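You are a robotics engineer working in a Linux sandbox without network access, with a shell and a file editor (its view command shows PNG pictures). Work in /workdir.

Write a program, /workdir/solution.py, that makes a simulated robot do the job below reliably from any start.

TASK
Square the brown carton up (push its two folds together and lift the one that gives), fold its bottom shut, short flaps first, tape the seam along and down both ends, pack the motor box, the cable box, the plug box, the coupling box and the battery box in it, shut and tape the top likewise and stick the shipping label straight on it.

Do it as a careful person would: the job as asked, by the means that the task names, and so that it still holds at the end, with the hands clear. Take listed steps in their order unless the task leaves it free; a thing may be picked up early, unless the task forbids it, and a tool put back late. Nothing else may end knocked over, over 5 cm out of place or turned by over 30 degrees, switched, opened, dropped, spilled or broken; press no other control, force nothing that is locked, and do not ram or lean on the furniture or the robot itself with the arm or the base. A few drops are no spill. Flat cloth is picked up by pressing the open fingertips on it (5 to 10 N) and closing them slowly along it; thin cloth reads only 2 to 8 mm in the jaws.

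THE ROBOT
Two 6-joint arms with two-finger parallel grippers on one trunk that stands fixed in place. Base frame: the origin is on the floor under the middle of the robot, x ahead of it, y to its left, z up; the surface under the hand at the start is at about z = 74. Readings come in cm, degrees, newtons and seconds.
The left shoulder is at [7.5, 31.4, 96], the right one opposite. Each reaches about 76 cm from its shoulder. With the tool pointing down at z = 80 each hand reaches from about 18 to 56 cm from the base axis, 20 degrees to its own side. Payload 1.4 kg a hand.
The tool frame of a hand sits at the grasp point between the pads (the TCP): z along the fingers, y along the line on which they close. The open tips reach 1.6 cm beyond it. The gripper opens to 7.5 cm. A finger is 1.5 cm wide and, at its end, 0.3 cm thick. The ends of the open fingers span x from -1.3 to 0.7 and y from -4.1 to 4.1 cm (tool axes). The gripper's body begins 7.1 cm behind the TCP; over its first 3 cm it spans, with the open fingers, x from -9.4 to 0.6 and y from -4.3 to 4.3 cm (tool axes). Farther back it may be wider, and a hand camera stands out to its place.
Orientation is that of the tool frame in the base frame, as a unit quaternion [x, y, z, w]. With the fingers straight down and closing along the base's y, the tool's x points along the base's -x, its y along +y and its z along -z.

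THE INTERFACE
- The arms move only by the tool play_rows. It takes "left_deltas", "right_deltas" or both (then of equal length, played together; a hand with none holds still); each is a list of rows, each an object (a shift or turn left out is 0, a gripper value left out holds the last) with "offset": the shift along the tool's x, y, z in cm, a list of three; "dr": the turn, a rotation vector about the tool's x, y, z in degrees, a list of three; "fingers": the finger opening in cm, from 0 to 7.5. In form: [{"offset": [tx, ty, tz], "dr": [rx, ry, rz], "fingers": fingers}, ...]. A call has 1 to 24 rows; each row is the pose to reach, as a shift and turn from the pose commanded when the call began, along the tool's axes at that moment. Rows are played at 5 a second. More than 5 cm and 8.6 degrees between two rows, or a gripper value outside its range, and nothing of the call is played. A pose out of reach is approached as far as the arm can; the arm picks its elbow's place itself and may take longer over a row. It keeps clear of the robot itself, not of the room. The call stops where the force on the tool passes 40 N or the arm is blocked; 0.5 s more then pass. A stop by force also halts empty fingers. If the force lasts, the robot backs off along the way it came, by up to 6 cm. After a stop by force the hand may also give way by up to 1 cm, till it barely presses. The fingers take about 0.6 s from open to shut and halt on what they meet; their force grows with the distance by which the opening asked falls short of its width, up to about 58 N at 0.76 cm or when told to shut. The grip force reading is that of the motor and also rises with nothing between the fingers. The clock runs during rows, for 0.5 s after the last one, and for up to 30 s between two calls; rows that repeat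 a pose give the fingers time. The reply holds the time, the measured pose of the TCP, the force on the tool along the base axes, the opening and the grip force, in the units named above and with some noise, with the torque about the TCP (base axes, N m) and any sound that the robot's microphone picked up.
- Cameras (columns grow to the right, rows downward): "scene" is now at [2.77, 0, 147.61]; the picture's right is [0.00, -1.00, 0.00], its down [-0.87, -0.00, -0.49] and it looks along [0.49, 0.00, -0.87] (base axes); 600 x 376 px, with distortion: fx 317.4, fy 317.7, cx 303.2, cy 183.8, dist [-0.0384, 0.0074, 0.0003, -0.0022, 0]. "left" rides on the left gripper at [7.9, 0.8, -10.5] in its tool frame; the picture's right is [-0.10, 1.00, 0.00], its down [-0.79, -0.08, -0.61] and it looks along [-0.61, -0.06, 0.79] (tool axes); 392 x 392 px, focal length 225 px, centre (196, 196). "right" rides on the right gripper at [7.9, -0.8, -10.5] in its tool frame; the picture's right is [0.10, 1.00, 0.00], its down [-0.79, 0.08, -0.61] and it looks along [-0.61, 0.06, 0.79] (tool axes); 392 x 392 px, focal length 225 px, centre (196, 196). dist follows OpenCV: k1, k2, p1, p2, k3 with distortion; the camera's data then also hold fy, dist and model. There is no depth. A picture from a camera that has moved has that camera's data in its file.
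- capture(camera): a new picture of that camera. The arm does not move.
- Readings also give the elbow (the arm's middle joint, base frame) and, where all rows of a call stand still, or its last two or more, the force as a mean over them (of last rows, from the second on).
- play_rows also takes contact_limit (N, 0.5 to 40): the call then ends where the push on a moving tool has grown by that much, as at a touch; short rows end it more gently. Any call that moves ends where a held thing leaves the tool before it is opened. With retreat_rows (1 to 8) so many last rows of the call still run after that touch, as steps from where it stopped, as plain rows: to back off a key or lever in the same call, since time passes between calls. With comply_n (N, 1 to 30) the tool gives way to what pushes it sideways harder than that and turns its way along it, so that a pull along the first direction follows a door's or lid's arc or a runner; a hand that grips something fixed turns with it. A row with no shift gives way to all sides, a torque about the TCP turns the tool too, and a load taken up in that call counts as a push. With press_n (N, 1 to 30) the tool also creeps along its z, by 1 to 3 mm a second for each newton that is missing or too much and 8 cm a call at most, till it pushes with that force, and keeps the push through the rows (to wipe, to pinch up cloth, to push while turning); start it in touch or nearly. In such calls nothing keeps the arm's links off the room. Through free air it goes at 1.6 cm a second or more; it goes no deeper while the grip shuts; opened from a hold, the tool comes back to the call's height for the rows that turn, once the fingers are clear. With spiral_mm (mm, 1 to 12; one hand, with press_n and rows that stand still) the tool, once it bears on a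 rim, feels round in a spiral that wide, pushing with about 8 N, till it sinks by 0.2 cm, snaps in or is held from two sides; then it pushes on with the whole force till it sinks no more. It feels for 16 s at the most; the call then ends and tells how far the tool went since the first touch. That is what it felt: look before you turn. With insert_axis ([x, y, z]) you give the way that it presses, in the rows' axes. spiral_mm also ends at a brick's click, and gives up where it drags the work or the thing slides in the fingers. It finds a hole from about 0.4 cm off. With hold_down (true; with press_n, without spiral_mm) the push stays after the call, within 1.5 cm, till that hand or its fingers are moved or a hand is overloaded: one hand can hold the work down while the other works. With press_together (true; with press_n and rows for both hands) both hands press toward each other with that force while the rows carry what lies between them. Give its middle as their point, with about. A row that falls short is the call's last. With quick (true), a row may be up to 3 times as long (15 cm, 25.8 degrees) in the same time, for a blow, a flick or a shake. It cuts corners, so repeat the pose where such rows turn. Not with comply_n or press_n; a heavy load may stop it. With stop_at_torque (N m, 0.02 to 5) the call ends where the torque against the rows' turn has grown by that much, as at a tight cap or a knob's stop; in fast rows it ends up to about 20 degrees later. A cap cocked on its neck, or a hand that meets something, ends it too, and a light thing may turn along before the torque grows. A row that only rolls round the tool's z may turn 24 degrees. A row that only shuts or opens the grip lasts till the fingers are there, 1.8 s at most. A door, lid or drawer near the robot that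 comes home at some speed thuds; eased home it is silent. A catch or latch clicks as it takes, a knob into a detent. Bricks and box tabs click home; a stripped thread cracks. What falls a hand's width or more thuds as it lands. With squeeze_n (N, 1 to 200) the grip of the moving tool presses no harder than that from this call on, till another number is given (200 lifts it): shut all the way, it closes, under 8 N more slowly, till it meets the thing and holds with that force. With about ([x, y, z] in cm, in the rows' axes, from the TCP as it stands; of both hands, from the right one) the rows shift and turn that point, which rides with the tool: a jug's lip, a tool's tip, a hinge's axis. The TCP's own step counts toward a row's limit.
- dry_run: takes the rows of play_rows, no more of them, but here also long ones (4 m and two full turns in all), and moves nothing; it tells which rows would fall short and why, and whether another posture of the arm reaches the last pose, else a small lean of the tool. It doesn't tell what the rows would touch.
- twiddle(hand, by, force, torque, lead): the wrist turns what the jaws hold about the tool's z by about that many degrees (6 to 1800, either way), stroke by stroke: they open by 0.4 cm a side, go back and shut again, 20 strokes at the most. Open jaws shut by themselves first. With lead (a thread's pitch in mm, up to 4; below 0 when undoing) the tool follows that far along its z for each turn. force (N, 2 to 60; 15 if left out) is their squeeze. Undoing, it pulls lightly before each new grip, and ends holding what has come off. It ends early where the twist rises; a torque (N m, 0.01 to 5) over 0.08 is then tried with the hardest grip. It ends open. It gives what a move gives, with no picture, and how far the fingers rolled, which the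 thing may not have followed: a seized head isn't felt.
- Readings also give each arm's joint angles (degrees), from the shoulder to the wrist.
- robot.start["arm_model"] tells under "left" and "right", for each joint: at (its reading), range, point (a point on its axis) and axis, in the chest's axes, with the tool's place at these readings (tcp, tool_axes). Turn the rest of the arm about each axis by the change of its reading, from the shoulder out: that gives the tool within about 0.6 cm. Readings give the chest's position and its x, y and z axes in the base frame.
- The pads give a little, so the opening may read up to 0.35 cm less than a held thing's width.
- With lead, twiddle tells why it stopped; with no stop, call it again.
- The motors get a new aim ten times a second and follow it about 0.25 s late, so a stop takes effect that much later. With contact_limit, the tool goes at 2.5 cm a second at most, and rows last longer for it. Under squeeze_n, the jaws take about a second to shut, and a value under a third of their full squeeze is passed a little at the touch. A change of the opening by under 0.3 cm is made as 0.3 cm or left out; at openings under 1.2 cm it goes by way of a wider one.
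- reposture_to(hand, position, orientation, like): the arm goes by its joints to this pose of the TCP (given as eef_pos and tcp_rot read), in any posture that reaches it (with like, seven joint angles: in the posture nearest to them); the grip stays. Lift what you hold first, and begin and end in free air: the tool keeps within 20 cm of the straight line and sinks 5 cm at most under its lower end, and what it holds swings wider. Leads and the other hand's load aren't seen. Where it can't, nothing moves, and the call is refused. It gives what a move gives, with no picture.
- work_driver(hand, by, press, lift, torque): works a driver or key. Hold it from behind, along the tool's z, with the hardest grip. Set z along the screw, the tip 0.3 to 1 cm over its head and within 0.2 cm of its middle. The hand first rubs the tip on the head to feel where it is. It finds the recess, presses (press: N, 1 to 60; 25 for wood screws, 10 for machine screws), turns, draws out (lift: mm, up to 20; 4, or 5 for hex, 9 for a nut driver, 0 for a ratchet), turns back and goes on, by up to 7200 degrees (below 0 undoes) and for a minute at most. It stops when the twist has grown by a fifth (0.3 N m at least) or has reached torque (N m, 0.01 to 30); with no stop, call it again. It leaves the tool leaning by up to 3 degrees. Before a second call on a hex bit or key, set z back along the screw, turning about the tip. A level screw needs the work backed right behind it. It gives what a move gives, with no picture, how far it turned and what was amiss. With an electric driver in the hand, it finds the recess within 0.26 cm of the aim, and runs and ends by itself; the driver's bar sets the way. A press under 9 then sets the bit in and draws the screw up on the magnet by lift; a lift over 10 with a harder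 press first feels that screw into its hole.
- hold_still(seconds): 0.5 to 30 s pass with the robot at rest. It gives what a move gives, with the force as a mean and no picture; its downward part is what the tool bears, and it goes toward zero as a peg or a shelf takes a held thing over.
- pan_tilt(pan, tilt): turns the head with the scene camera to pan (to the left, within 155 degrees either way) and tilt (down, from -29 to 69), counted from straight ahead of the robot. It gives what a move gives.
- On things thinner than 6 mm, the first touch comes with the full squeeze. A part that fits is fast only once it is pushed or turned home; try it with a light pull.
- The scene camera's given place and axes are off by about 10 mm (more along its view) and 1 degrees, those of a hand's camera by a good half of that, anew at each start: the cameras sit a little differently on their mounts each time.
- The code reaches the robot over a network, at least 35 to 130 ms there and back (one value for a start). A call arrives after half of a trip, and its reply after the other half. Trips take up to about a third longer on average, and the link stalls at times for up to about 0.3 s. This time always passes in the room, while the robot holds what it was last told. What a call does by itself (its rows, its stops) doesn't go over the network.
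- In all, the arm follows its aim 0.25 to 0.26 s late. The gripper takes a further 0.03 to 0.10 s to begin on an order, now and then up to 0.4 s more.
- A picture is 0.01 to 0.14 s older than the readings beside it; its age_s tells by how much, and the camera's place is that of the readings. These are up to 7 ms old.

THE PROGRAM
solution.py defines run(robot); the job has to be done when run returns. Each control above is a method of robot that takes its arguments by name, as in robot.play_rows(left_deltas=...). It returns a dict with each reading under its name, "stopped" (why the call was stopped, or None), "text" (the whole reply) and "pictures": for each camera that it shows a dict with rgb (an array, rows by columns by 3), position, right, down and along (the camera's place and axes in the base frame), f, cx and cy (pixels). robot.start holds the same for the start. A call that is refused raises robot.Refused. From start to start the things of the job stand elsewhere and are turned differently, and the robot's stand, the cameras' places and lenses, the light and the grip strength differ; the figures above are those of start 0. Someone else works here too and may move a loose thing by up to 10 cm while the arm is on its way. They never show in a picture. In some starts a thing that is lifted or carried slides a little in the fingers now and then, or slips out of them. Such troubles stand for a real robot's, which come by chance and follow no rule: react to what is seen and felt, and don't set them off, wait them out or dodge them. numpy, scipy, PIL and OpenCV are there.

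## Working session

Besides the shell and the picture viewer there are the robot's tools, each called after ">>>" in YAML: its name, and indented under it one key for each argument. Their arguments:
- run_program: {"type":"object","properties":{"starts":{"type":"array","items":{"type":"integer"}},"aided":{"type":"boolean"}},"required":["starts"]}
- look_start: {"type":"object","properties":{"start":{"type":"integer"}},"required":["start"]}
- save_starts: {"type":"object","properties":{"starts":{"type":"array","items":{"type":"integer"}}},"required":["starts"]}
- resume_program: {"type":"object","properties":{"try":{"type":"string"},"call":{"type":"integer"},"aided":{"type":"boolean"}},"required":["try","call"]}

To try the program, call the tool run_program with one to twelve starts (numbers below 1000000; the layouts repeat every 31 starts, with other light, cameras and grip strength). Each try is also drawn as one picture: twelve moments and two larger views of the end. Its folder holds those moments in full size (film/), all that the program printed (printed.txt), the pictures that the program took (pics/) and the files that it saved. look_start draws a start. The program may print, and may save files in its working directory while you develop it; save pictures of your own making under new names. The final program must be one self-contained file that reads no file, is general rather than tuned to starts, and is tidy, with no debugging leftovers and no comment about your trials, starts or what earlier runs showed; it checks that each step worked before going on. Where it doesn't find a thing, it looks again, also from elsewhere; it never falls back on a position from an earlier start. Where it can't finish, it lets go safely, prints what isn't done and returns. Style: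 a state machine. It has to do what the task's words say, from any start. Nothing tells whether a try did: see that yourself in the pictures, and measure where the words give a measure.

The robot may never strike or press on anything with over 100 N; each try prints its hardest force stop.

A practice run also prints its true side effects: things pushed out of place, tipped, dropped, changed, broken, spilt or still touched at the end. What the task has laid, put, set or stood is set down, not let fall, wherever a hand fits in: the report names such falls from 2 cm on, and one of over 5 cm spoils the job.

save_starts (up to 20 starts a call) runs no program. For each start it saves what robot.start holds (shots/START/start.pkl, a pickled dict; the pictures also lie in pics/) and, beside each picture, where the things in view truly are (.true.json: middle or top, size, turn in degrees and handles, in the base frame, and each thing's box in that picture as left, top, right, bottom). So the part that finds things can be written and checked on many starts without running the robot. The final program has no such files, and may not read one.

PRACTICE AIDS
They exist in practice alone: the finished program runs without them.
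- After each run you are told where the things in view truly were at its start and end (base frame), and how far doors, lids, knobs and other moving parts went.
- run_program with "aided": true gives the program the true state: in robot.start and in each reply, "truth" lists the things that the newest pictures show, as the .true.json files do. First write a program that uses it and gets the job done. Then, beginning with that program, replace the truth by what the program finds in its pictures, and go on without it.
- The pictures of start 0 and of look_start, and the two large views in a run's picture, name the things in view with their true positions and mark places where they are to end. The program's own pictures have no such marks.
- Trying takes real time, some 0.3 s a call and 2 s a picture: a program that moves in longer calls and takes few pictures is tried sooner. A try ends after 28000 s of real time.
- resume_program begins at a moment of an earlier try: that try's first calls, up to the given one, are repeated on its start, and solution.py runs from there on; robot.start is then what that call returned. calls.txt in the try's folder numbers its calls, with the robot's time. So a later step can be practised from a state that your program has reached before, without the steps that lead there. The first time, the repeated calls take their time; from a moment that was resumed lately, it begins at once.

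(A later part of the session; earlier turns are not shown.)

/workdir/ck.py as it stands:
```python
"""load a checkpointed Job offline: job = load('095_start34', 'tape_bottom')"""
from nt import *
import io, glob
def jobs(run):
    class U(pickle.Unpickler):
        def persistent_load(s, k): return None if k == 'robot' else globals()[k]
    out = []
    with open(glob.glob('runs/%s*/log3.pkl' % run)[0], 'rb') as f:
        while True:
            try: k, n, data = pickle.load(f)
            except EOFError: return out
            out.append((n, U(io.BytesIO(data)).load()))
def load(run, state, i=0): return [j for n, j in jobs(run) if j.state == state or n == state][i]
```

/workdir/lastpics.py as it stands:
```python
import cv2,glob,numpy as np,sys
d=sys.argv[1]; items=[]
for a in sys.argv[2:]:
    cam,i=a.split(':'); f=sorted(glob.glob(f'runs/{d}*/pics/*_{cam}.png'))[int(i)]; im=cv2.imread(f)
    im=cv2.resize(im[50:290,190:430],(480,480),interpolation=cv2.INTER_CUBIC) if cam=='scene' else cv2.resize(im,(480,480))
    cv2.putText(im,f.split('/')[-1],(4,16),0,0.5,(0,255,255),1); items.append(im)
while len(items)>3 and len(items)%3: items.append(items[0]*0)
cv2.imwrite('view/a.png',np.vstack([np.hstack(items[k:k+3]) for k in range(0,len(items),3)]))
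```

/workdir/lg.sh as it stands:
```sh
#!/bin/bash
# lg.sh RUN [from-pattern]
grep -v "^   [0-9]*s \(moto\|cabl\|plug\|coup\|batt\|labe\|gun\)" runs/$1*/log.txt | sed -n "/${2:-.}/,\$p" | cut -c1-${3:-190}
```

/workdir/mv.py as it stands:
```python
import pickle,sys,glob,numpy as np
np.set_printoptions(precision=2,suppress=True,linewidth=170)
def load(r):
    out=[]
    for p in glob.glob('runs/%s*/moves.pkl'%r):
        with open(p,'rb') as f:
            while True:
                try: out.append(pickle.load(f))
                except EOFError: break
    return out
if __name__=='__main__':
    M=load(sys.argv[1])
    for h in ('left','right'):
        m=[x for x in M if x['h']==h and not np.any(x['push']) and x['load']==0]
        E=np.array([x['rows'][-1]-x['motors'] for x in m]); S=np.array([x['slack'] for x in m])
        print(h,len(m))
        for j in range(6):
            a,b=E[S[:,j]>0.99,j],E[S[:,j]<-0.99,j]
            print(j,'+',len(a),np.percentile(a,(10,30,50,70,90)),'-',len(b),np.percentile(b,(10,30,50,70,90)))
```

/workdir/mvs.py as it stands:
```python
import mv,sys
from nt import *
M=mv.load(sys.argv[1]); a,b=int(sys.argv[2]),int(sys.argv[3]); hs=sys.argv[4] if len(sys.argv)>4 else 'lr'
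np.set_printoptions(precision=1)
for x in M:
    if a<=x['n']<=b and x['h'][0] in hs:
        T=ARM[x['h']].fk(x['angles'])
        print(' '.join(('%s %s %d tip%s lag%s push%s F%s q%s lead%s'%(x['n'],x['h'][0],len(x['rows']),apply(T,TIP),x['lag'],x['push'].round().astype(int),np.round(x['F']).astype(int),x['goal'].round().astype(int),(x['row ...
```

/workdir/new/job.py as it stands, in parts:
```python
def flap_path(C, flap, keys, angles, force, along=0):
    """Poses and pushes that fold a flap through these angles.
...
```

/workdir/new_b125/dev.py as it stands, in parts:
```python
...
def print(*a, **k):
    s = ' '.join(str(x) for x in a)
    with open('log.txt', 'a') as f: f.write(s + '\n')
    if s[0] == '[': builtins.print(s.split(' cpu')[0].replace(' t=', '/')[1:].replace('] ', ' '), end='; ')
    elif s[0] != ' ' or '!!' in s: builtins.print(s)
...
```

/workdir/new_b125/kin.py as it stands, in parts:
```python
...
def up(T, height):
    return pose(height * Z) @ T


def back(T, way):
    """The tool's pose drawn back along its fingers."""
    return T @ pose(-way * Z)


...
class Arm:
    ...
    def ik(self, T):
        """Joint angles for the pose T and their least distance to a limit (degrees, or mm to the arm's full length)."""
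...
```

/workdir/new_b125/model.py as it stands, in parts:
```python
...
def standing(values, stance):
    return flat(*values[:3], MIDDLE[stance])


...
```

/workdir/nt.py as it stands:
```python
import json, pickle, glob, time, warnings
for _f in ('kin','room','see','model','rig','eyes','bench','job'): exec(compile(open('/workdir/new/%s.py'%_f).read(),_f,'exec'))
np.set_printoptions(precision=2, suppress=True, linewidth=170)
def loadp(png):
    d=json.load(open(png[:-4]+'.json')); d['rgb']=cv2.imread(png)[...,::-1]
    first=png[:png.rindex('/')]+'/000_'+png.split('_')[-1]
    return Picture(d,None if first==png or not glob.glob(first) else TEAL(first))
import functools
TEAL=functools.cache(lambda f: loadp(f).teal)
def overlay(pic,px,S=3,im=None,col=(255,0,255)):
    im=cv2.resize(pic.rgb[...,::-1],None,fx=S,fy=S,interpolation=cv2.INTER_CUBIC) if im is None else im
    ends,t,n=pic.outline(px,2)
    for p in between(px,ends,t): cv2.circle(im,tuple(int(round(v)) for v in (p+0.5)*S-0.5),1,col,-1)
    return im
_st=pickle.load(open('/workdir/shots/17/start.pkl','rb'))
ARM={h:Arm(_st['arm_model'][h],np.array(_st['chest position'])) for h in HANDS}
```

>>> resume_program:
  try: "125_start40"
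  call: 155
  aided: true

```text
start 40: the program ran to its end; ended at 431 s after 91 calls; force stops 0; side effects: none; picture: runs/128_start40/film.png
truly, at the start (base frame, cm): brown carton middle [38.2, -6.5, 74.2], turned -119.0 degrees; motor box middle [27.6, 24.0, 76.1], turned 82.0 degrees; brown carton inside top [34.3, -4.3, 82.8], turned -119.0 degrees; cable box middle [55.2, 19.6, 75.8], turned 166.0 degrees; plug box middle [48.9, 30.2, 75.6], turned 75.0 degrees; coupling box middle [21.8, 11.8, 76.0], turned -151.0 degrees; battery box middle [59.1, 7.3, 75.3], turned 163.0 degrees; shipping label middle [61.0, -43.6, 81.5], turned -56.0 degrees; brown carton back wall middle [29.8, -21.3, 75.2], turned to 178.0 degrees (shut 90.0, open 0.0); brown carton back bottom flap middle [21.7, -16.7, 75.2], turned to 0.0 degrees (shut 90.0, open 0.0); brown carton front bottom flap middle [30.0, -1.9, 74.2], turned to 0.0 degrees (shut 90.0, open 0.0); brown carton left wall middle [39.9, -3.5, 74.9], turned to 2.0 degrees (shut 90.0, open 0.0); brown carton back top flap middle [38.0, -25.9, 75.2], turned to 0.0 degrees (shut 90.0, open 0.0); brown carton left bottom flap middle [32.0, 1.0, 74.9], turned to 0.0 degrees (shut 90.0, open 0.0); brown carton front top flap middle [46.3, -11.1, 74.2], turned to 0.0 degrees (shut 90.0, open 0.0); brown carton left top flap middle [47.7, -7.9, 74.9], turned to 0.0 degrees (shut 90.0, open 0.0)
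truly, at the end (base frame, cm): brown carton middle [34.1, -0.6, 87.6], turned -89.0 degrees; motor box middle [27.6, 24.0, 76.1], turned 82.0 degrees; brown carton inside top [42.7, -0.5, 92.1], turned -89.0 degrees; cable box middle [46.1, 46.1, 75.8], turned -158.0 degrees; plug box middle [29.9, 45.7, 75.6], turned -115.0 degrees; coupling box middle [37.0, 35.7, 76.0], turned 99.0 degrees; battery box middle [61.1, 28.6, 75.3], turned -122.0 degrees; shipping label middle [61.0, -43.6, 81.5], turned -56.0 degrees; brown carton right bottom flap middle [43.0, -8.7, 92.5], turned to 87.1 degrees (shut 90.0, open 0.0); brown carton left bottom flap middle [42.5, 7.0, 91.8], turned to 97.0 degrees (shut 90.0, open 0.0); brown carton front bottom flap middle [34.0, -0.6, 97.0], turned to -1.4 degrees (shut 90.0, open 0.0); brown carton left wall middle [42.6, 11.3, 87.6], turned to 87.8 degrees (shut 90.0, open 0.0); brown carton back bottom flap middle [51.5, -1.1, 97.0], turned to -1.5 degrees (shut 90.0, open 0.0); brown carton right wall middle [42.9, -13.0, 87.6], turned to 87.8 degrees (shut 90.0, open 0.0); brown carton back wall middle [51.4, -1.1, 87.6], turned to 92.2 degrees (shut 90.0, open 0.0); brown carton left top flap middle [42.6, 11.3, 78.7], turned to 0.3 degrees (shut 90.0, open 0.0)
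truly, parts that move: brown carton back wall turns from 90 (shut) to 0 (open) degrees: 178 at the start, 45 to 178 on the way, 92.2 at the end; brown carton back bottom flap turns from 90 (shut) to 0 (open) degrees: 0 at the start, -4.7 to 0.1 on the way, -1.5 at the end; brown carton front bottom flap turns from 90 (shut) to 0 (open) degrees: 0 at the start, -2.3 to 0.2 on the way, -1.4 at the end; brown carton left wall turns from 90 (shut) to 0 (open) degrees: 2 at the start, 2 to 135 on the way, 87.8 at the end; brown carton back top flap turns from 90 (shut) to 0 (open) degrees: 0 at the start, 0 to 0.3 on the way, 0.2 at the end; brown carton left bottom flap turns from 90 (shut) to 0 (open) degrees: 0 at the start, 0 to 164.4 on the way, 97 at the end; brown carton front top flap turns from 90 (shut) to 0 (open) degrees: 0 at the start, 0 to 0.1 on the way, 0 at the end; brown carton left top flap turns from 90 (shut) to 0 (open) degrees: 0 at the start, 0 to 0.3 on the way, 0.3 at the end
156/264 square; 158/266 clear; 179/300 clear; 182/304 slide; 194/327 clear; 197/332 square; 218/368 turn_over; 237/407 bottom_short; 246/430 bottom_long;
```

```bash
cd /workdir && ./lg.sh 128 slide 190 | head -50; ./lg.sh 125_start31 clear 150 | head -24; python3 mvs.py 125_start31 194 222 | cut -c1-150
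```

```text
[182 t=304] slide cpu3
[194 t=327] clear cpu4
   196s carton [41  0  1  2]  q0.99
[197 t=332] square cpu4
   198s carton [41  0  1  2]  q0.99
   205 th2 span 43.5 l [40.6 13.1 75.2] lag[-0.7 -0.1 -0.1] F[-5.  0.  3.] | r [ 41.7 -30.4  75.3] lag[ 0.  -0.1  0. ] F[ 0. -0.  2.]
   208 th2 span 40.9 l [41.  13.3 73.7] lag[-0.2  0.1 -0.4] F[-7.  4.  9.] | r [ 41.7 -27.7  73.8] lag[ 0.1  0.2 -0.3] F[-2. -5.  4.]
   210 th43 span 38.1 l [41.2 13.1 73.8] lag[ 0.  -0.1 -0.3] F[ 6.  4. -2.] | r [ 41.8 -23.2  85. ] lag[ 0.2 -0.2 -0.2] F[ 1. -5. -2.]
   212 th135 span 17.7 l [41.1 17.1 78.1] lag[-0.1 -0.4 -0.1] F[-5. -1.  1.] | r [41.3  0.7 84.6] lag[-0.1  1.8  1.3] F[-0. -3.  5.]
   215 th87 span 37.9 l [41.3 21.1 81.1] lag[0.2 0.1 0.1] F[-6. -5.  4.] | r [ 41.6 -15.9  89.3] lag[ 0.   0.  -0.2] F[8. 3. 1.]
   217s carton [41  4  2 84] e[-0.4  0.3 -0. ] 0 tilt0 th87  q0.66
[218 t=368] turn_over cpu6
   219s carton [41  5  1 81] e[-0.4  0.8 -0.1] 0 tilt0 th87  q0.67
   236s carton [ 42   0 -90  97  -1   1   5   2] e[-0.1  0.2 -0. ] -0 tilt0 th81  q0.68
[237 t=407] bottom_short cpu7
   238s carton [ 42   0 -90  98  -1   1   5   2] e[-0.1  0.2 -0. ] -0 tilt0 th81  q0.69
[246 t=430] bottom_long cpu8
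[84 t=136] clear cpu14
   85s carton [35  5 14  1]  q0.95
   87H moto(27 30 -41)e(-0.5 0.0 -0.0 -0) q0.98
   93 held motor [-0.2 -0.  -0. ] [ 0.1  1.4 -0.3] q1.00
[101 t=162] clear cpu17
   103s carton [35  5 14  1]  q0.94
   108H cabl(40 25 88)e(-0.4 0.1 -0.4 -0) q0.97
   116 held cable [-0.1 -0.1  0.1] [-0.4  0.3 -0.3] q0.89
[125 t=193] clear cpu19
   127s carton [35  5 14  1]  q0.99
   132H batt(55 19 168)e(-0.2 -0.1 -0.6 -0) q0.94
   140 held battery [ 0.  -0.1 -0.4] [ 0.3 -3.8 -0.5] q0.69
[151 t=227] clear cpu22
   153s carton [35  5 14  1]  q0.99
   158H plug(62 7 144)e(-0.1 -0.2 -0.7 -0) q0.86
   166 held plug [-0.1 -0.   0. ] [ 0. -0.  0.] q0.78
[177 t=264] clear cpu25
   179s carton [35  5 14  1]  q0.99
[180 t=269] square cpu26
   181s carton [35  5 14  1]  q0.99
   191s carton [35  3 14 85] e[-0.7  0.1  0. ] 0 tilt0 th87  q0.73
[192 t=301] turn_over cpu28
   193s carton [35  4 14 84] e[-0.7  0.3 -0. ] 0 tilt0 th87  q0.73
   208s carton [ 41   0 -88 103   0   0   3   3] e[-0.4  0.2 -0. ] -0 tilt0 th76  q0.69
194 l 16 tip[30.3 17. 85.8] lag[-0.1 -0.1 0. ] push[0 0 0] F[5 2 0] q[ 6 0 138 26 63 32] lead[0 -1 1 -1 -1 1]
194 r 16 tip[38.8 -12.9 85.8] lag[0. -0.1 0. ] push[0 0 0] F[1 -2 4] q[11 5 151 -31 57 8] lead[1 1 0 -1 -1 1]
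196 l 3 tip[30.7 15.7 82.8] lag[-0.1 0.1 0.1] push[0 0 0] F[0 2 3] q[ 9 5 141 16 64 35] lead[1 1 1 -2 1 1]
196 r 3 tip[38.3 -11.5 82.6] lag[-0.1 -0.1 -0.2] push[0 0 0] F[2 -2 3] q[15 14 153 -42 60 10] lead[1 1 1 -2 1 1]
197 r 2 tip[38.6 -11.3 82.9] lag[0.2 0. 0.1] push[0 0 0] F[1 -1 2] q[15 14 153 -42 60 10] lead[1 1 1 -2 1 1]
198 l 2 tip[30.9 15.7 82.7] lag[0.1 0. -0. ] push[0 0 0] F[1 2 3] q[ 9 5 141 16 64 35] lead[1 1 1 -1 1 1]
198 r 2 tip[38.5 -11.3 82.8] lag[0.1 0.1 0. ] push[0 0 0] F[2 -2 2] q[15 14 153 -42 60 10] lead[1 1 1 -1 1 1]
200 l 38 tip[39.9 11.7 95.4] lag[-0.1 -0.4 -0. ] push[2 -8 0] F[-9 9 -4] q[12 13 100 48 65 39] lead[2 1 -2 -3 -4 2]
200 r 38 tip[46.7 -12.1 95.3] lag[-0.2 -0.1 -0.2] push[-2 8 0] F[-6 -6 -2] q[10 7 121 -1 56 7] lead[2 1 -1 1 -9 1]
203 l 40 tip[42.8 12. 90.2] lag[-0.3 -0.3 0. ] push[0 -8 0] F[-8 6 0] q[11 28 90 51 61 22] lead[1 1 -2 -1 -7 1]
203 r 40 tip[43.7 -12.2 90.3] lag[-0.3 0.2 -0.1] push[0 8 0] F[-6 -7 -1] q[15 2 141 -22 72 19] lead[1 1 -2 -3 -7 1]
205 l 6 tip[43. 16.3 89.9] lag[-0. 0. -0.3] push[0 0 0] F[6 -2 0] q[5 28 90 54 60 16] lead[0 -1 0 1 -1 -1]
205 r 6 tip[44. -16.5 90. ] lag[-0. -0. -0.3] push[0 0 0] F[6 3 -2] q[ 7 1 142 -20 65 14] lead[-1 -1 0 1 -2 -1]
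207 l 15 tip[23.5 51.1 93.7] lag[-0.2 0. -0.1] push[0 0 0] F[6 4 2] q[-50 0 110 60 90 0] lead[0 -1 1 1 1 -1]
207 r 15 tip[23.7 -51.3 94.1] lag[0. -0.2 0.3] push[0 0 0] F[-1 2 -4] q[-50 0 110 60 90 0] lead[0 0 -2 2 1 -1]
211 l 15 tip[41. 15.8 98.9] lag[-0.1 -0.1 -0.4] push[0 0 0] F[3 1 1] q[ 6 -4 115 29 57 8] lead[0 -1 1 -1 -1 1]
211 r 15 tip[43.6 -15.5 99. ] lag[-0. 0. -0.] push[0 0 0] F[-6 -1 -3] q[ 5 4 107 32 53 2] lead[0 1 -2 -1 -2 0]
212 l 2 tip[41.2 15.7 99.3] lag[0.1 -0.1 -0.1] push[0 0 0] F[5 1 2] q[ 6 -4 115 29 57 8] lead[0 -1 1 -1 -1 1]
213 r 2 tip[43.5 -15.5 99.1] lag[-0.1 0. 0.1] push[0 0 0] F[-6 2 -4] q[ 5 4 107 32 53 2] lead[-1 1 -2 1 -1 -1]
216 l 36 tip[44.1 9.9 91.4] lag[2.8 0.3 4.2] push[0 3 -1] F[-1 3 16] q[29 29 88 55 77 -58] lead[1 6 3 4 1 -1]
216 r 36 tip[43.3 -9.4 87.1] lag[-0. -0.2 0.2] push[0 -3 -1] F[1 2 3] q[28 34 81 58 77 -64] lead[0 2 1 2 3 -1]
217 l 2 tip[44.4 9.9 91.5] lag[3. 0.3 4.3] push[0 3 -1] F[1 3 17] q[29 29 88 55 77 -58] lead[1 6 3 4 0 -1]
218 l 7 tip[44.6 5.7 95.9] lag[0.3 0. 0.1] push[0 0 0] F[-8 4 -4] q[33 30 68 65 82 -52] lead[1 2 -2 2 1 1]
219 r 2 tip[42.9 -10.4 86.5] lag[-0.4 -1.2 -0.4] push[0 -3 -1] F[0 1 2] q[28 34 81 58 77 -64] lead[0 1 1 1 1 -1]
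220 r 21 tip[40.5 -15.8 99.2] lag[0.4 0.1 0.1] push[0 0 0] F[6 4 3] q[23 23 70 84 79 -69] lead[-1 -1 0 1 -1 -1]
222 l 26 tip[23.3 51.5 93.7] lag[-0.3 0.5 -0.1] push[0 0 0] F[4 4 2] q[-50 0 110 60 90 0] lead[0 -1 0 0 0 1]
222 r 26 tip[23.7 -51.2 93.7] lag[0. -0.1 0. ] push[0 0 0] F[5 -4 2] q[-50 0 110 60 90 0] lead[-1 -1 1 -1 1 1]
```

```bash
cd /workdir && for f in runs/*/log.txt; do grep -H -i "stopped\|slid\|heard" $f | grep -v "blocked\|force on" ; done | sed 's/runs.//; s/.log.txt//' | cut -c1-170 | awk '!s[substr($0,5)]++' | head -50; ls runs | sed 's/.*_//' | sort | uniq -c | tr '\n' ' '
```

```text
071_start35:   !! call 98 stopped: stopped in row 6 (left hand): the held thing left the tool; the commanded pose is now the measured one
071_start35:Could not make room for the carton: a move was cut short (stopped in row 6 (left hand): the held thing left the tool; the commanded pose is now the measured o
074_start48:   !! call 272 heard snap
075_start48:   !! call 538 heard snap
116_start33:Could not pack the boxes: the battery has slid in the fingers.
125_start37:Could not pack the boxes: the battery has slid in the fingers.
125_start37:   !! call 628 stopped: stopped in row 9 (right hand): the held thing left the tool; the commanded pose is now the measured one
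125_start37:   !! call 628 heard thud
125_start37:Could not tape the top: a move was cut short (stopped in row 9 (right hand): the held thing left the tool; the commanded pose is now the measured one).
125_start39:   !! call 351 stopped: stopped in row 6 (left hand): the held thing left the tool; the commanded pose is now the measured one
125_start39:Could not pack the boxes: a move was cut short (stopped in row 6 (left hand): the held thing left the tool; the commanded pose is now the measured one).
126_start38:[166 t=258] slide cpu1
126_start38:[181 t=288] slide cpu3
126_start38:[197 t=318] slide cpu4
126_start38:[213 t=348] slide cpu5
126_start38:[226 t=376] slide cpu7
126_start38:[241 t=406] slide cpu9
128_start40:[182 t=304] slide cpu3
      1 start0       3 start1      15 start17       1 start3      19 start31      11 start32       8 start33       7 start34       5 start35       6 start36       2 start37      20 start38       3 start39       3 start40       1 start41       2 start42      56 start48       1 start9 
```

```bash
cd /workdir && ./lg.sh 125_start37 "tape_top" 170 | head -60; python3 mvs.py 125_start37 622 634 r | cut -c1-150; cat new/eyes.py | sed -n 95,219p
```

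```text
[572 t=1033] tape_top cpu67
   574s carton [ 43   0 -31  92  54  90  53  90]  q0.91
   589s carton [ 45  -2 -32  92  54  91  52  90]  q0.90
   590s carton [ 45  -2 -32  92  54  91  52  90]  q0.91
   594H gun(44 -52 35)e(-0.6 -0.2 0.0 1) q0.90
   605 held gun [ 0.2 -0.   0.8] [ 0.7  2.8 -0.1] q0.97
   !! call 628 stopped: stopped in row 9 (right hand): the held thing left the tool; the commanded pose is now the measured one
   !! call 628 heard thud
Could not tape the top: a move was cut short (stopped in row 9 (right hand): the held thing left the tool; the commanded pose is now the measured one).
[638 t=1169] tape_top cpu74
   639s carton [ 45  -2 -32  92  90  90  89  90]  q0.88
   640 taped [50. 54. 56. 57. 58. 60. 60. 59. 60. 59. 60.]
   643 taped [57. 53. 54.]
   647 taped [44. 35. 31.]
[648 t=1186] label cpu77
   651s carton [ 45  -2 -32  92  90  90  88  90]  q0.87
   669s carton [48  3 23 89 92 91 89 90]  q0.76
   670s carton [48  3 23 89 92 92 88 90]  q0.77
   672H labe(66 -37 9)e(-1.2 0.1 -0.3 -0) q0.89
   693s carton [48  3 23 89 92 92 88 90]  q0.70
   694 label (array([-0.1, -3.5]), 0.1) q0.76 False
[695 t=1279] rub_label cpu82
   696s carton [48  3 23 89 92 93 88 90]  q0.70
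   697 label (array([-0. , -3.5]), 0.0) q0.74 False
   708s carton [47  2 22 89 92 93 87 90]  q0.71
   709 label (array([-0.1, -3.5]), -0.5) q0.72 False
[710 t=1314] return_gun cpu84
   711s carton [47  2 22 89 92 94 87 90]  q0.71
Could not put the tape gun back: the right hand cannot reach [ 63. -46.  83.].
[717 t=1321] return_gun cpu84
622 r 4 tip[23.1 14. 90.9] lag[0.3 -1.1 -0.4] push[7 -4 -1] F[-9 -2 0] q[87 30 137 -68 129 -55] lead[-3 1 -1 -1 6 -9]
623 r 13 tip[20.6 16. 98.1] lag[-0.1 0.3 0.3] push[0 0 0] F[-2 0 -9] q[86 11 132 -40 124 -27] lead[-1 -3 -2 -2 0 -1]
631 r 1 tip[42.5 -46.9 91.8] lag[0. 0.5 1. ] push[0 0 0] F[0 -1 -2] q[-41 6 124 14 65 60] lead[0 -1 -1 -1 -1 2]
634 r 2 tip[42.8 -46.9 92.3] lag[0.6 0.5 0.9] push[0 0 0] F[1 0 -2] q[-41 6 124 14 65 60] lead[0 -1 -1 -1 -1 1]
            return px
        sights = [(pic, "brown", "table") for pic in [scene] + [pic for _, pic in pics]]
        arm = (0.5, 0.4, 0.6, 2.2, 1.6, 1.7, 0.15, 0.1, 0.1, 0.35, 0.35, 0.7, 0.35, 0.35, 0.45)
        x, misfits = fit(draw, sights, (*place[:3], 0, 0, self.SLANT, *np.zeros(36)), (4, 4, 3, 0.1, 0.2, 0.2, 0.6, 0.6, 1.7, 0.6, 0.6, 0.7) + arm * 2,
                         (40, 40, 30, 20, 12, 8, 5, 4, 3, 3), 3)
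        if np.mean([len(m) > 50 and np.median(np.abs(m)) < 1.5 for m in misfits]) < 0.7:
            raise Trouble("the views of the carton do not agree")
        self.mount["scene"] = nudge(x[6:12])
        for h, (bias, shift, self.mount[h]) in arms(x).items():
            rig.correct(h, bias, shift)
        return vec(*x[:3], 2)

    def flat_carton(self, pic):
        """Place, yaw and corner angle of the flat carton, in a picture whose camera is known only roughly."""
        for px in pic.patches("brown", 2000):
            (x, y), sides, angle = cv2.minAreaRect(pic.on_level(px, TABLE + 0.8)[:, :2].astype(np.float32))
            if 35 < max(sides) < 48 and 22 < min(sides) < 33:
                yaw = wrap(angle + 90 * (sides[0] > sides[1]), 180)
                return vec(x - 8.5 * sin(yaw), y + 8.5 * cos(yaw), yaw, 2)
        return None

    def surroundings(self, pic):
        """Note the table's outline, and give blocks for the white board that stands at its back."""
        self.table = cv2.convexHull(pic.on_level(pic.patches("table")[0], TABLE)[:, :2].astype(np.float32))
        for px in pic.patches("white", 2500):
            p = pic.on_level(px, TABLE)
            foot = p[p[:, 0] < np.percentile(p[:, 0], 1) + 8]
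            if foot[:, 0].min() > 55:
                x, (low, high) = np.percentile(foot[:, 0], 3), np.percentile(foot[:, 1], (0, 100))
                return [block(pose((x + 12, (low + high) / 2, TABLE + 15)), (24, high - low, 30))]
        return []

    def inside_table(self, p):
        return cv2.pointPolygonTest(self.table, (float(p[0]), float(p[1])), True)

    def middles(self, pic, colours, height, areas, taken=(), glare=""):
        """Where on the table the patches of these colours lie whose size, in square cm, is in the given range; not in the blocks taken.

        glare names colours that part of a patch may show instead."""
        for px in pic.patches(colours + glare):
            p = pic.on_level(px.mean(0), height)
            area = len(px) * (apply(inv(pic.T), p)[2] / pic.f[0]) ** 2
            if areas[0] < area < areas[1] and sample(pic.mask(colours), px).sum() > 6:
                if self.inside_table(p) > -2 and not (taken and distances(p, taken).min() < 1):
                    yield tuple((2 * p[:2]).round() / 2)

    def carton(self, pic, shape, guess, spread, angles):
        """The values of the carton's shape near the guess or, failing that, with one of these corner angles anywhere its colour is."""
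        sight, reaches = (pic, self.CARD, "table white"), (20, 14, 9, 6, 4, 3, 2, 2)
        score, values = match(sight, shape, [guess], spread, reaches)
        if score < 0.62 and angles:
            guesses = [guess]
            for angle in angles:
                middle = corners(shape(vec(*guess[:3], angle, *guess[4:]))).mean((0, 1))
                guesses += [vec(*(guess[:2] + p - middle[:2]), guess[2] + yaw, angle, *guess[4:])
                            for p in self.middles(pic, self.CARD, middle[2], (200, 2000)) for yaw in (0, -25, 25, -50, 50)]
            score, values = match(sight, shape, guesses, spread, reaches)
        return values if score > 0.45 else None

    def thing(self, pic, name, near=None, taken=()):
        """The pose of a box, the gun or the label: about the pose near, or else anywhere but in the blocks taken."""
        guesses = None if near is None else [(*near[:2, 3], bearing(near[:3, 0]))]
        if name in BOXES:
            return self.box(pic, name, guesses, taken)
        return self.gun(pic, guesses) if name == "gun" else self.label(pic, guesses, taken)

    def level(self, sight, shape, height, guesses, spread, reaches):
        """How well a thing that lies level at this height fits, and its pose. Seen from a hand, the height may be a little off."""
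        spread = (*spread, 0.01 if sight[0].hand is None else 0.3)
        score, values = match(sight, lambda v: shape(flat(*v)), [(*guess, height) for guess in guesses], spread, reaches)
        return (score, flat(*values)) if score and abs(values[3] - height) < 1.5 else (0, None)

    def box(self, pic, name, guesses, taken):
        """Glare may make a box look grey or brown. One that has fallen may lie on another side; then its size is noted anew."""
        size, colour = self.size[name], BOXES[name][1]
        sights = (pic, colour + " grey", "table brown"), (pic, colour + " grey brown tape", "table")

        def laid(size, *search):
            return max(((*self.level(sight, lambda T: [block(T, size)], TABLE + size[2] / 2, *search), size) for sight in sights), key=first)
        if guesses:
            score, T, _ = laid(size, guesses, (1, 1, 8), (14, 9, 6, 4, 3, 2))
            return T if score > 0.55 else None
        areas = size[0] * size[1] * vec(0.25, 3)
        middles = {p for glare in ("", " grey brown") for p in self.middles(pic, colour, TABLE + 0.7 * size[2], areas, taken, glare)}
        search = [(*p, yaw) for p in middles for yaw in range(0, 180, 30)], (2, 2, 25), (6, 5, 4, 3, 2, 2)
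        best = laid(size, *search)
        if best[0] < 0.7:
            sides = [s for s in itertools.permutations(size) if s[2] < 7.5 and (s[0] > s[1]) == (size[0] > size[1])]
            best = max((laid(s, *search) for s in sides), key=lambda found: found[0] + 0.12 * (found[2] == size))
        if best[0] < 0.55:
            return None
        self.size[name] = best[2]
        return best[1]

    def gun(self, pic, guesses):
        if not guesses:
            middles = np.array(list(self.middles(pic, "red", GUN_HEIGHT + 2, (8, 70))))
            pairs = [(hub, bearing(hub - handle) - bearing(HUB - HANDLE)) for hub, handle in itertools.permutations(middles, 2)
                     if 9 < np.linalg.norm(hub - handle) < 16]
            guesses = [(*(hub - (turn(Z, yaw) @ HUB)[:2]), yaw) for hub, yaw in pairs]
        sight = (pic, "red", "table tape brown orange")
        score, values = match(sight, lambda v: red_parts(flat(*v, GUN_HEIGHT)), guesses, (1.5, 1.5, 6), (14, 9, 6, 4, 3, 2))
        return flat(*values, GUN_HEIGHT) if score > 0.5 else None

    def label(self, pic, guesses, taken=(), height=LABEL_HEIGHT):
        guesses = guesses or [(*p, yaw) for p in self.middles(pic, "paper", height, (35, 130), taken) for yaw in (0, -30, 30, -60, 60)]
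        score, T = self.level((pic, "paper", "not paper"), lambda T: [block(T, LABEL)], height, guesses, (2, 2, 20), (8, 6, 4, 3, 2, 2))
        return T if score > 0.5 else None

    def taped(self, pic, points, across):
        """Whether there is tape at all of these points: it shows less blue than the card on either side of it."""
        blue = sample(pic.tint[..., 1], pic.project(points[:, None] + np.outer((-5.5, 5.5, -1.2, 0, 1.2), across)))
        return (blue[:, :2].min(1) - blue[:, 2:].min(1)).min() > 0.12

    def held(self, hand, name, grip):
        """The tool's pose in the frame of the box or gun that it holds, which may have slid or turned between the pads."""
        pic = self.capture(hand)
        sight = (pic, "orange tape yellow", "not orange tape yellow red") if name == "gun" else (pic, BOXES[name][1] + " white", "table brown")

        def shape(values):
            T = pic.hand @ nudge(values) @ inv(grip)
            return disc(T @ pose(HUB), 5.33, 4.8) if name == "gun" else [block(T, self.size[name])]
        guesses = [(0, 0, 0, 0, angle, 0) for angle in (0, -8, 8)]
        score, values = match(sight, shape, guesses, (0.6, 0.15, 0.4, 0.7, 5, 0.7), (30, 20, 12, 8, 5, 3, 3))
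        return grip @ inv(nudge(values)) if score > 0.35 else None
```

```bash
cd /workdir && sed -n 1,80p new/eyes.py; grep -n "" runs/125_start37/calls.txt | sed -n 622,632p; ls runs/125_start37/pics | tail -8; python3 lastpics.py 125_start37 scene:-1
```

```text
class Eyes:
    """Finds the things of the job by laying their outlines on the edges in pictures."""
    CARD = "brown tape"
    HEAD_TILT = 58
    SLANT = 0.65  # the flat carton seems to slope away by so many degrees, its near edges being in shade

    # The joints' ranges for looking with a hand, and how far off its aim the target may lie: at ease, and failing that.
    VIEWING = (((-60, -35, 30, -30, 35, -100), (55, 60, 150, 80, 135, 100), 13), ((-50, -20, 30, -30, 12, -110), (50, 65, 140, 82, 120, 110), 21))

    def __init__(self, rig):
        self.rig = rig
        pics = {name: Picture(pic) for name, pic in rig.robot.start["pictures"].items()}
        self.teal = {name: pic.teal for name, pic in pics.items()}
        self.seat = {h: inv(rig.ideal[h].fk(rig.motors[h])) @ pics[h].T for h in HANDS}
        self.mount = {name: np.eye(4) for name in ("scene",) + HANDS}
        self.size = {name: size for name, (size, _) in BOXES.items()}
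        self.table = None

    def capture(self, name):
        """A picture with its camera's true pose; one from a hand also holds the joints' readings."""
        rig = self.rig
        pic = Picture(rig.robot.capture(camera=name)["pictures"][name], self.teal[name])
        if name in HANDS:
            q = rig.ideal[name].ik(pic.T @ inv(self.seat[name]))[0]
            pic.readings = q + rig.give(name, q)
            pic.hand = rig.arm[name].fk(pic.readings + rig.bias[name])
            pic.T = pic.hand @ self.seat[name]
        pic.T = pic.T @ self.mount[name]
        return pic

    def viewpoints(self, hand, target, count, face):
        """Joint angles, as unlike as may be, at which the hand's camera looks past the fingers at a target that faces this way."""
        rig = self.rig
        for low, high, cone in self.VIEWING:
            Q = rig.room.random.uniform(low, high, (150000, 6))
            _, tcp, R = rig.arm[hand].frames(Q)
            line = target - tcp - R @ self.seat[hand][:3, 3]
            way = np.linalg.norm(line, axis=1)
            ahead = R @ self.seat[hand][:3, :3] @ unit((0, -0.3, 1))
            Q = Q[((ahead * line).sum(1) > cos(cone) * way) & (way > 26) & (way < 46) & (line @ face < -(0.45 + 0.15 * face[2]) * way)]
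            Q = Q[rig.gauge(hand, 7.5, alone=False)(Q).min((1, 2)) > 3] if len(Q) else Q
            if len(Q) > 3 * count:
                break
        if not len(Q):
            return []
        chosen = [Q[np.argmin(np.abs(Q - np.median(Q, 0)).sum(1))]]
        while len(chosen) < count:
            chosen.append(Q[np.argmax(np.linalg.norm((Q[:, None] - chosen) * Room.WEIGHT ** 0.5, axis=2).min(1))])
        return chosen

    def views(self, hand, target, count, face=Z):
        """Pictures of the target from the hand's camera, each from elsewhere."""
        rig = self.rig
        ahead = self.viewpoints(hand, target, count, face)
        while ahead:
            rig.travel({hand: ahead.pop(int(np.argmin([np.abs(q - rig.goal[hand]).sum() for q in ahead])))}, {hand: 7.5})
            rig.wait(0.5)
            yield self.capture(hand)

    def calibrate(self):
        """Measure how the cameras sit and how far the joints lie from their readings, on views of the flat carton. Gives its values."""
        rig = self.rig
        self.mount["scene"] = np.eye(4)
        rig.read(rig.robot.pan_tilt(pan=0, tilt=self.HEAD_TILT))
        rig.wait(0.5)
        before = self.capture("scene")
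        place = self.flat_carton(before)
        if place is None:
            raise Trouble("the flat carton is not to be seen")
        pics = []
        for h in HANDS:
            pics += [(h, pic) for pic in self.views(h, vec(*place[:2], TABLE), 7)]
            rig.park(h)
        after = self.capture("scene")
        again = self.flat_carton(after)
        if again is None or np.abs(again - place).max() > 0.5:
            raise Trouble("the carton was moved while it was measured")
        return self.reconcile(place, after, pics)
622:622 1135.2 s play_rows
623:623 1138.6 s play_rows
624:624 1141.4 s play_rows
625:625 1147.3 s play_rows
626:626 1148.4 s play_rows
627:627 1154.6 s play_rows
628:628 1157.5 s play_rows
629:629 1158.6 s play_rows
630:630 1159.4 s play_rows
631:631 1160.2 s play_rows
632:632 1161.3 s play_rows
738_scene.json
738_scene.png
746_scene.json
746_scene.png
747_scene.json
747_scene.png
749_scene.json
749_scene.png
```

View /workdir/view/a.png

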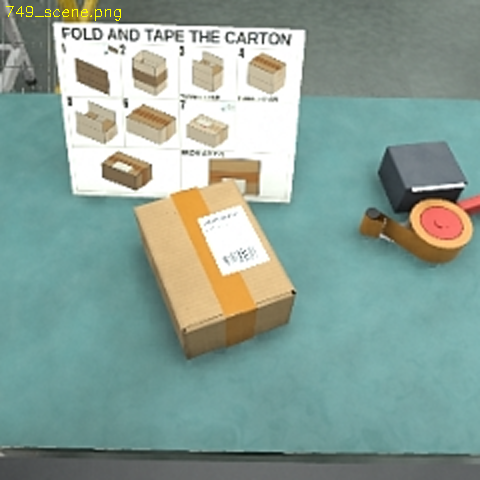

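```bash
cd /workdir && ./lg.sh 125_start38 "pack" 150 | tail -22; ./lg.sh 125_start37 "pack" 150 | grep -i "batt" | tail -12; cat > a_.py <<'E'
from ck import *
j=load('125_start38',521); rig=j.rig
def marg(C,work,angles):
    return {h:[round(rig.arm[h].ik(T)[1]) for T in flap_path(C,f,k,angles,0,a)[0]] for h,(f,k,a) in work.items()}
work = {"left": ("near", [(0, 6.5, 0, 60, 0), (80, 6, 0, 45, 0), (118, 6, 0, 35, 0)], 0),
        "right": ("far", [(0, 7, 105, 40, 90), (60, 6, 105, 20, 90), (118, 6, 105, 10, 90)], 0)}
A=(-3,20,44,60,90,116)
for p in ((43,0,-33),(44.5,0,-28),(44,1,-28),(42,-1,-38),(42,0,-33)):
    C=standing(p,'upright'); print(p,marg(C,work,A), [round(rig.arm['right'].ik(up(back(flap_path(C,*work['right'][:2],[44],0)[0][0],3),1.5))[1])], rig.arm['right'].ik(flap_path(C,*work['right'][:2],[44],0)[0][0])[0].round())
E
python3 a_.py; sed -n 125,199p new/kin.py
```

```text
   382H moto(30 48 89)e(-0.8 0.2 0.4 1) q0.79
   393 held motor [ 0.7  0.2 -0.7] [ 0.2 -6.9  0.3] q0.85
[402 t=755] pack cpu59
   404s carton [ 42   1 -29  89   1   2   4   3]  q0.82
   406H cabl(42 48 56)e(-0.5 -0.2 -0.2 -0) q0.86
   419 held cable [0.  0.1 0.2] [-0.2  1.  -0.2] q0.64
[430 t=799] pack cpu62
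   432s carton [ 42   1 -29  89   2   2   4   2]  q0.82
   437H plug(33 63 52)e(-0.2 0.2 -0.3 -0) q0.74
   449 held plug [0.2 0.  0.1] [-0.5  0.8  0.2] q0.81
[459 t=843] pack cpu64
   461s carton [ 42   1 -29  89   1   2   4   2]  q0.82
   463H coup(49 65 40)e(-0.4 0.0 -0.6 -0) q0.80
   475 held coupling [0.6 0.  0. ] [-0.1  0.4 -0.2] q0.84
[488 t=888] pack cpu66
   490s carton [ 42   1 -29  89   1   2   4   2]  q0.86
   495H batt(57 50 22)e(-0.1 0.0 -0.7 0) q0.87
   508 held battery [ 0.4  0.  -0.3] [ 0.3 -7.1 -0.4] q0.67
[521 t=935] top_short cpu68
   523s carton [ 43   0 -29  89   1  -5   4   2]  q0.82
Could not fold the top's short flaps: the right hand cannot reach [56. -8. 92.].
[529 t=946] top_short cpu68
   451H batt(42 26 -8)e(0.0 -0.2 -0.4 -1) q0.89
   461 held battery [-0.1  0.  -0.1] [  0.8 -11.2  -1.3] q0.62
Could not pack the boxes: the battery has slid in the fingers.
   485H batt(42 26 -9)e(0.0 -0.2 -0.4 -1) q0.92
   494 held battery [ 0.1 -0.  -0. ] [ 0.6 -9.  -1. ] q0.56
Could not pack the boxes: the battery has slid in the fingers.
   515H batt(42 25 -9)e(0.1 -0.2 -0.4 -1) q0.91
   522 held battery [ 0.1 -0.  -0.1] [ 0.5 -8.3 -0.7] q0.54
(43, 0, -33) {'left': [18, 26, 33, 37, 42, 47], 'right': [29, 30, 25, 21, 20, 12]} [16] [20. 51. 53. 59. 70. 41.]
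(44.5, 0, -28) {'left': [21, 29, 36, 40, 46, 50], 'right': [-6, 1, 1, -2, -2, -11]} [-8] [20. 66. 24. 75. 69. 35.]
(44, 1, -28) {'left': [19, 27, 34, 38, 43, 48], 'right': [-2, 3, 3, -1, -1, -11]} [-6] [21. 65. 28. 73. 69. 37.]
(42, -1, -38) {'left': [17, 25, 32, 36, 42, 46], 'right': [42, 38, 33, 29, 28, 25]} [25] [19. 43. 68. 52. 71. 45.]
(42, 0, -33) {'left': [17, 25, 32, 35, 41, 45], 'right': [35, 32, 28, 24, 23, 20]} [19] [20. 48. 59. 57. 70. 41.]
class Arm:
    """Closed-form kinematics of one arm, measured from the robot's own arm model.

    Angles: base yaw, shoulder, elbow, wrist pitch, wrist yaw, wrist roll."""
    USED = [0, 1, 3, 4, 5, 6]

    def __init__(self, model, chest):
        at, point, axis = (np.array(model[k], float)[self.USED] for k in ("at", "point", "axis"))
        self.lo, self.hi = np.array(model["range"], float)[self.USED].T
        self.sign = np.sign(axis[0, 2])
        self.base = vec(*point[0, :2], point[1, 2]) + chest
        self.offset = np.linalg.norm((point[1] - point[0])[:2])
        self.upper = np.linalg.norm(point[2] - point[1])
        self.fore = np.linalg.norm(point[3] - point[2])
        self.bend = math.degrees(math.acos((point[2] - point[1]) @ (point[3] - point[2]) / self.upper / self.fore)) - at[2]
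        link = np.cross(axis[3], axis[4]) * self.sign
        self.neck = abs((point[4] - point[3]) @ link)
        wrist = point[4] - axis[4] * ((point[4] - point[3]) @ axis[4])
        self.wrist = np.array(model["tool_axes"], float) @ (wrist - model["tcp"])

    def joints(self, q):
        """Places of the shoulder, the elbow, the wrist's pitch joint and its centre."""
        yaw = math.radians(self.sign * q[0])
        out = vec(math.cos(yaw), math.sin(yaw), 0)
        points = [self.base + out * self.offset]
        for length, deg in ((self.upper, q[1]), (self.fore, q[1] + q[2] + self.bend), (self.neck, q[1] + q[2] + q[3])):
            points.append(points[-1] + length * (math.sin(math.radians(deg)) * out + math.cos(math.radians(deg)) * Z))
        return np.array(points)

    def fk(self, q):
        R = (turn(Z, self.sign * q[0]) @ turn(Y, q[1] + q[2] + q[3])
             @ turn(X, self.sign * (q[4] - 90)) @ turn(Z, self.sign * q[5]))
        return pose(self.joints(q)[3] - R @ self.wrist, R)

    def frames(self, Q):
        """For many sets of angles at once: the places of the joints and of the wrist's motor, the TCP and the tool's axes."""
        yaw = np.radians(self.sign * Q[:, 0])
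        out = np.column_stack([np.cos(yaw), np.sin(yaw), 0 * yaw])
        pitch = np.radians(np.cumsum(Q[:, 1:4], 1) + (0, self.bend, 0))[..., None]
        links = (np.sin(pitch) * out[:, None] + np.cos(pitch) * Z) * vec(self.upper, self.fore, self.neck)[:, None]
        points = self.base + np.cumsum(np.concatenate([out[:, None] * self.offset, links], 1), 1)
        motor = points[:, 3] + 6.8 * (np.sin(pitch[:, 2]) * Z - np.cos(pitch[:, 2]) * out)
        R = (Rot.from_euler("ZYX", np.column_stack([yaw, pitch[:, 2, 0], np.radians(self.sign * (Q[:, 4] - 90))]))
             * Rot.from_rotvec(np.radians(self.sign * Q[:, 5:]) * Z)).as_matrix()
        return np.concatenate([points, motor[:, None]], 1), points[:, 3] - R @ self.wrist, R

    def torques(self, q, point, force):
        """Joint torques (N m) with which the arm puts this force on a point that rides with the tool."""
        shoulder, elbow, pitch, centre = self.joints(q)
        R = turn(Z, self.sign * q[0])
        axes = [self.sign * Z] + [R[:, 1]] * 3 + [self.sign * R @ turn(Y, q[1] + q[2] + q[3])[:, 0], self.sign * self.fk(q)[:3, 2]]
        arms = point - np.array([self.base, shoulder, elbow, pitch, centre, centre])
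        return (np.cross(arms, force) * axes).sum(1) / 100

    def ik(self, T):
        """Joint angles for the pose T and their least distance to a limit (degrees, or mm to the arm's full length)."""
        R = T[:3, :3]
        w = T[:3, 3] + R @ self.wrist - self.base
        yaw = math.atan2(w[1], w[0])
        c, s = math.cos(yaw), math.sin(yaw)
        M = np.array([[c, s, 0], [-s, c, 0], [0, 0, 1]]) @ R
        pitch = math.atan2(M[0, 2], M[2, 2])
        if pitch < -0.5:
            pitch += 2 * math.pi
        swing = -math.asin(max(-1.0, min(1.0, M[1, 2])))
        roll = math.atan2(M[1, 0], M[1, 1])
        r = math.hypot(w[0], w[1]) - self.offset - self.neck * math.sin(pitch)
        h = w[2] - self.neck * math.cos(pitch)
        fold = (r * r + h * h - self.upper ** 2 - self.fore ** 2) / (2 * self.upper * self.fore)
        elbow = math.acos(max(-1.0, min(1.0, fold)))
        shoulder = math.atan2(r, h) - math.atan2(self.fore * math.sin(elbow), self.upper + self.fore * math.cos(elbow))
        q = np.degrees([self.sign * yaw, shoulder, elbow, pitch - shoulder - elbow, self.sign * swing, self.sign * roll])
        q += (0, 0, -self.bend, self.bend, 90, 0)
        stretch = 10 * (self.upper + self.fore - math.hypot(r, h)) - 1
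        return q, min((q - self.lo).min(), (self.hi - q).min(), stretch)
```

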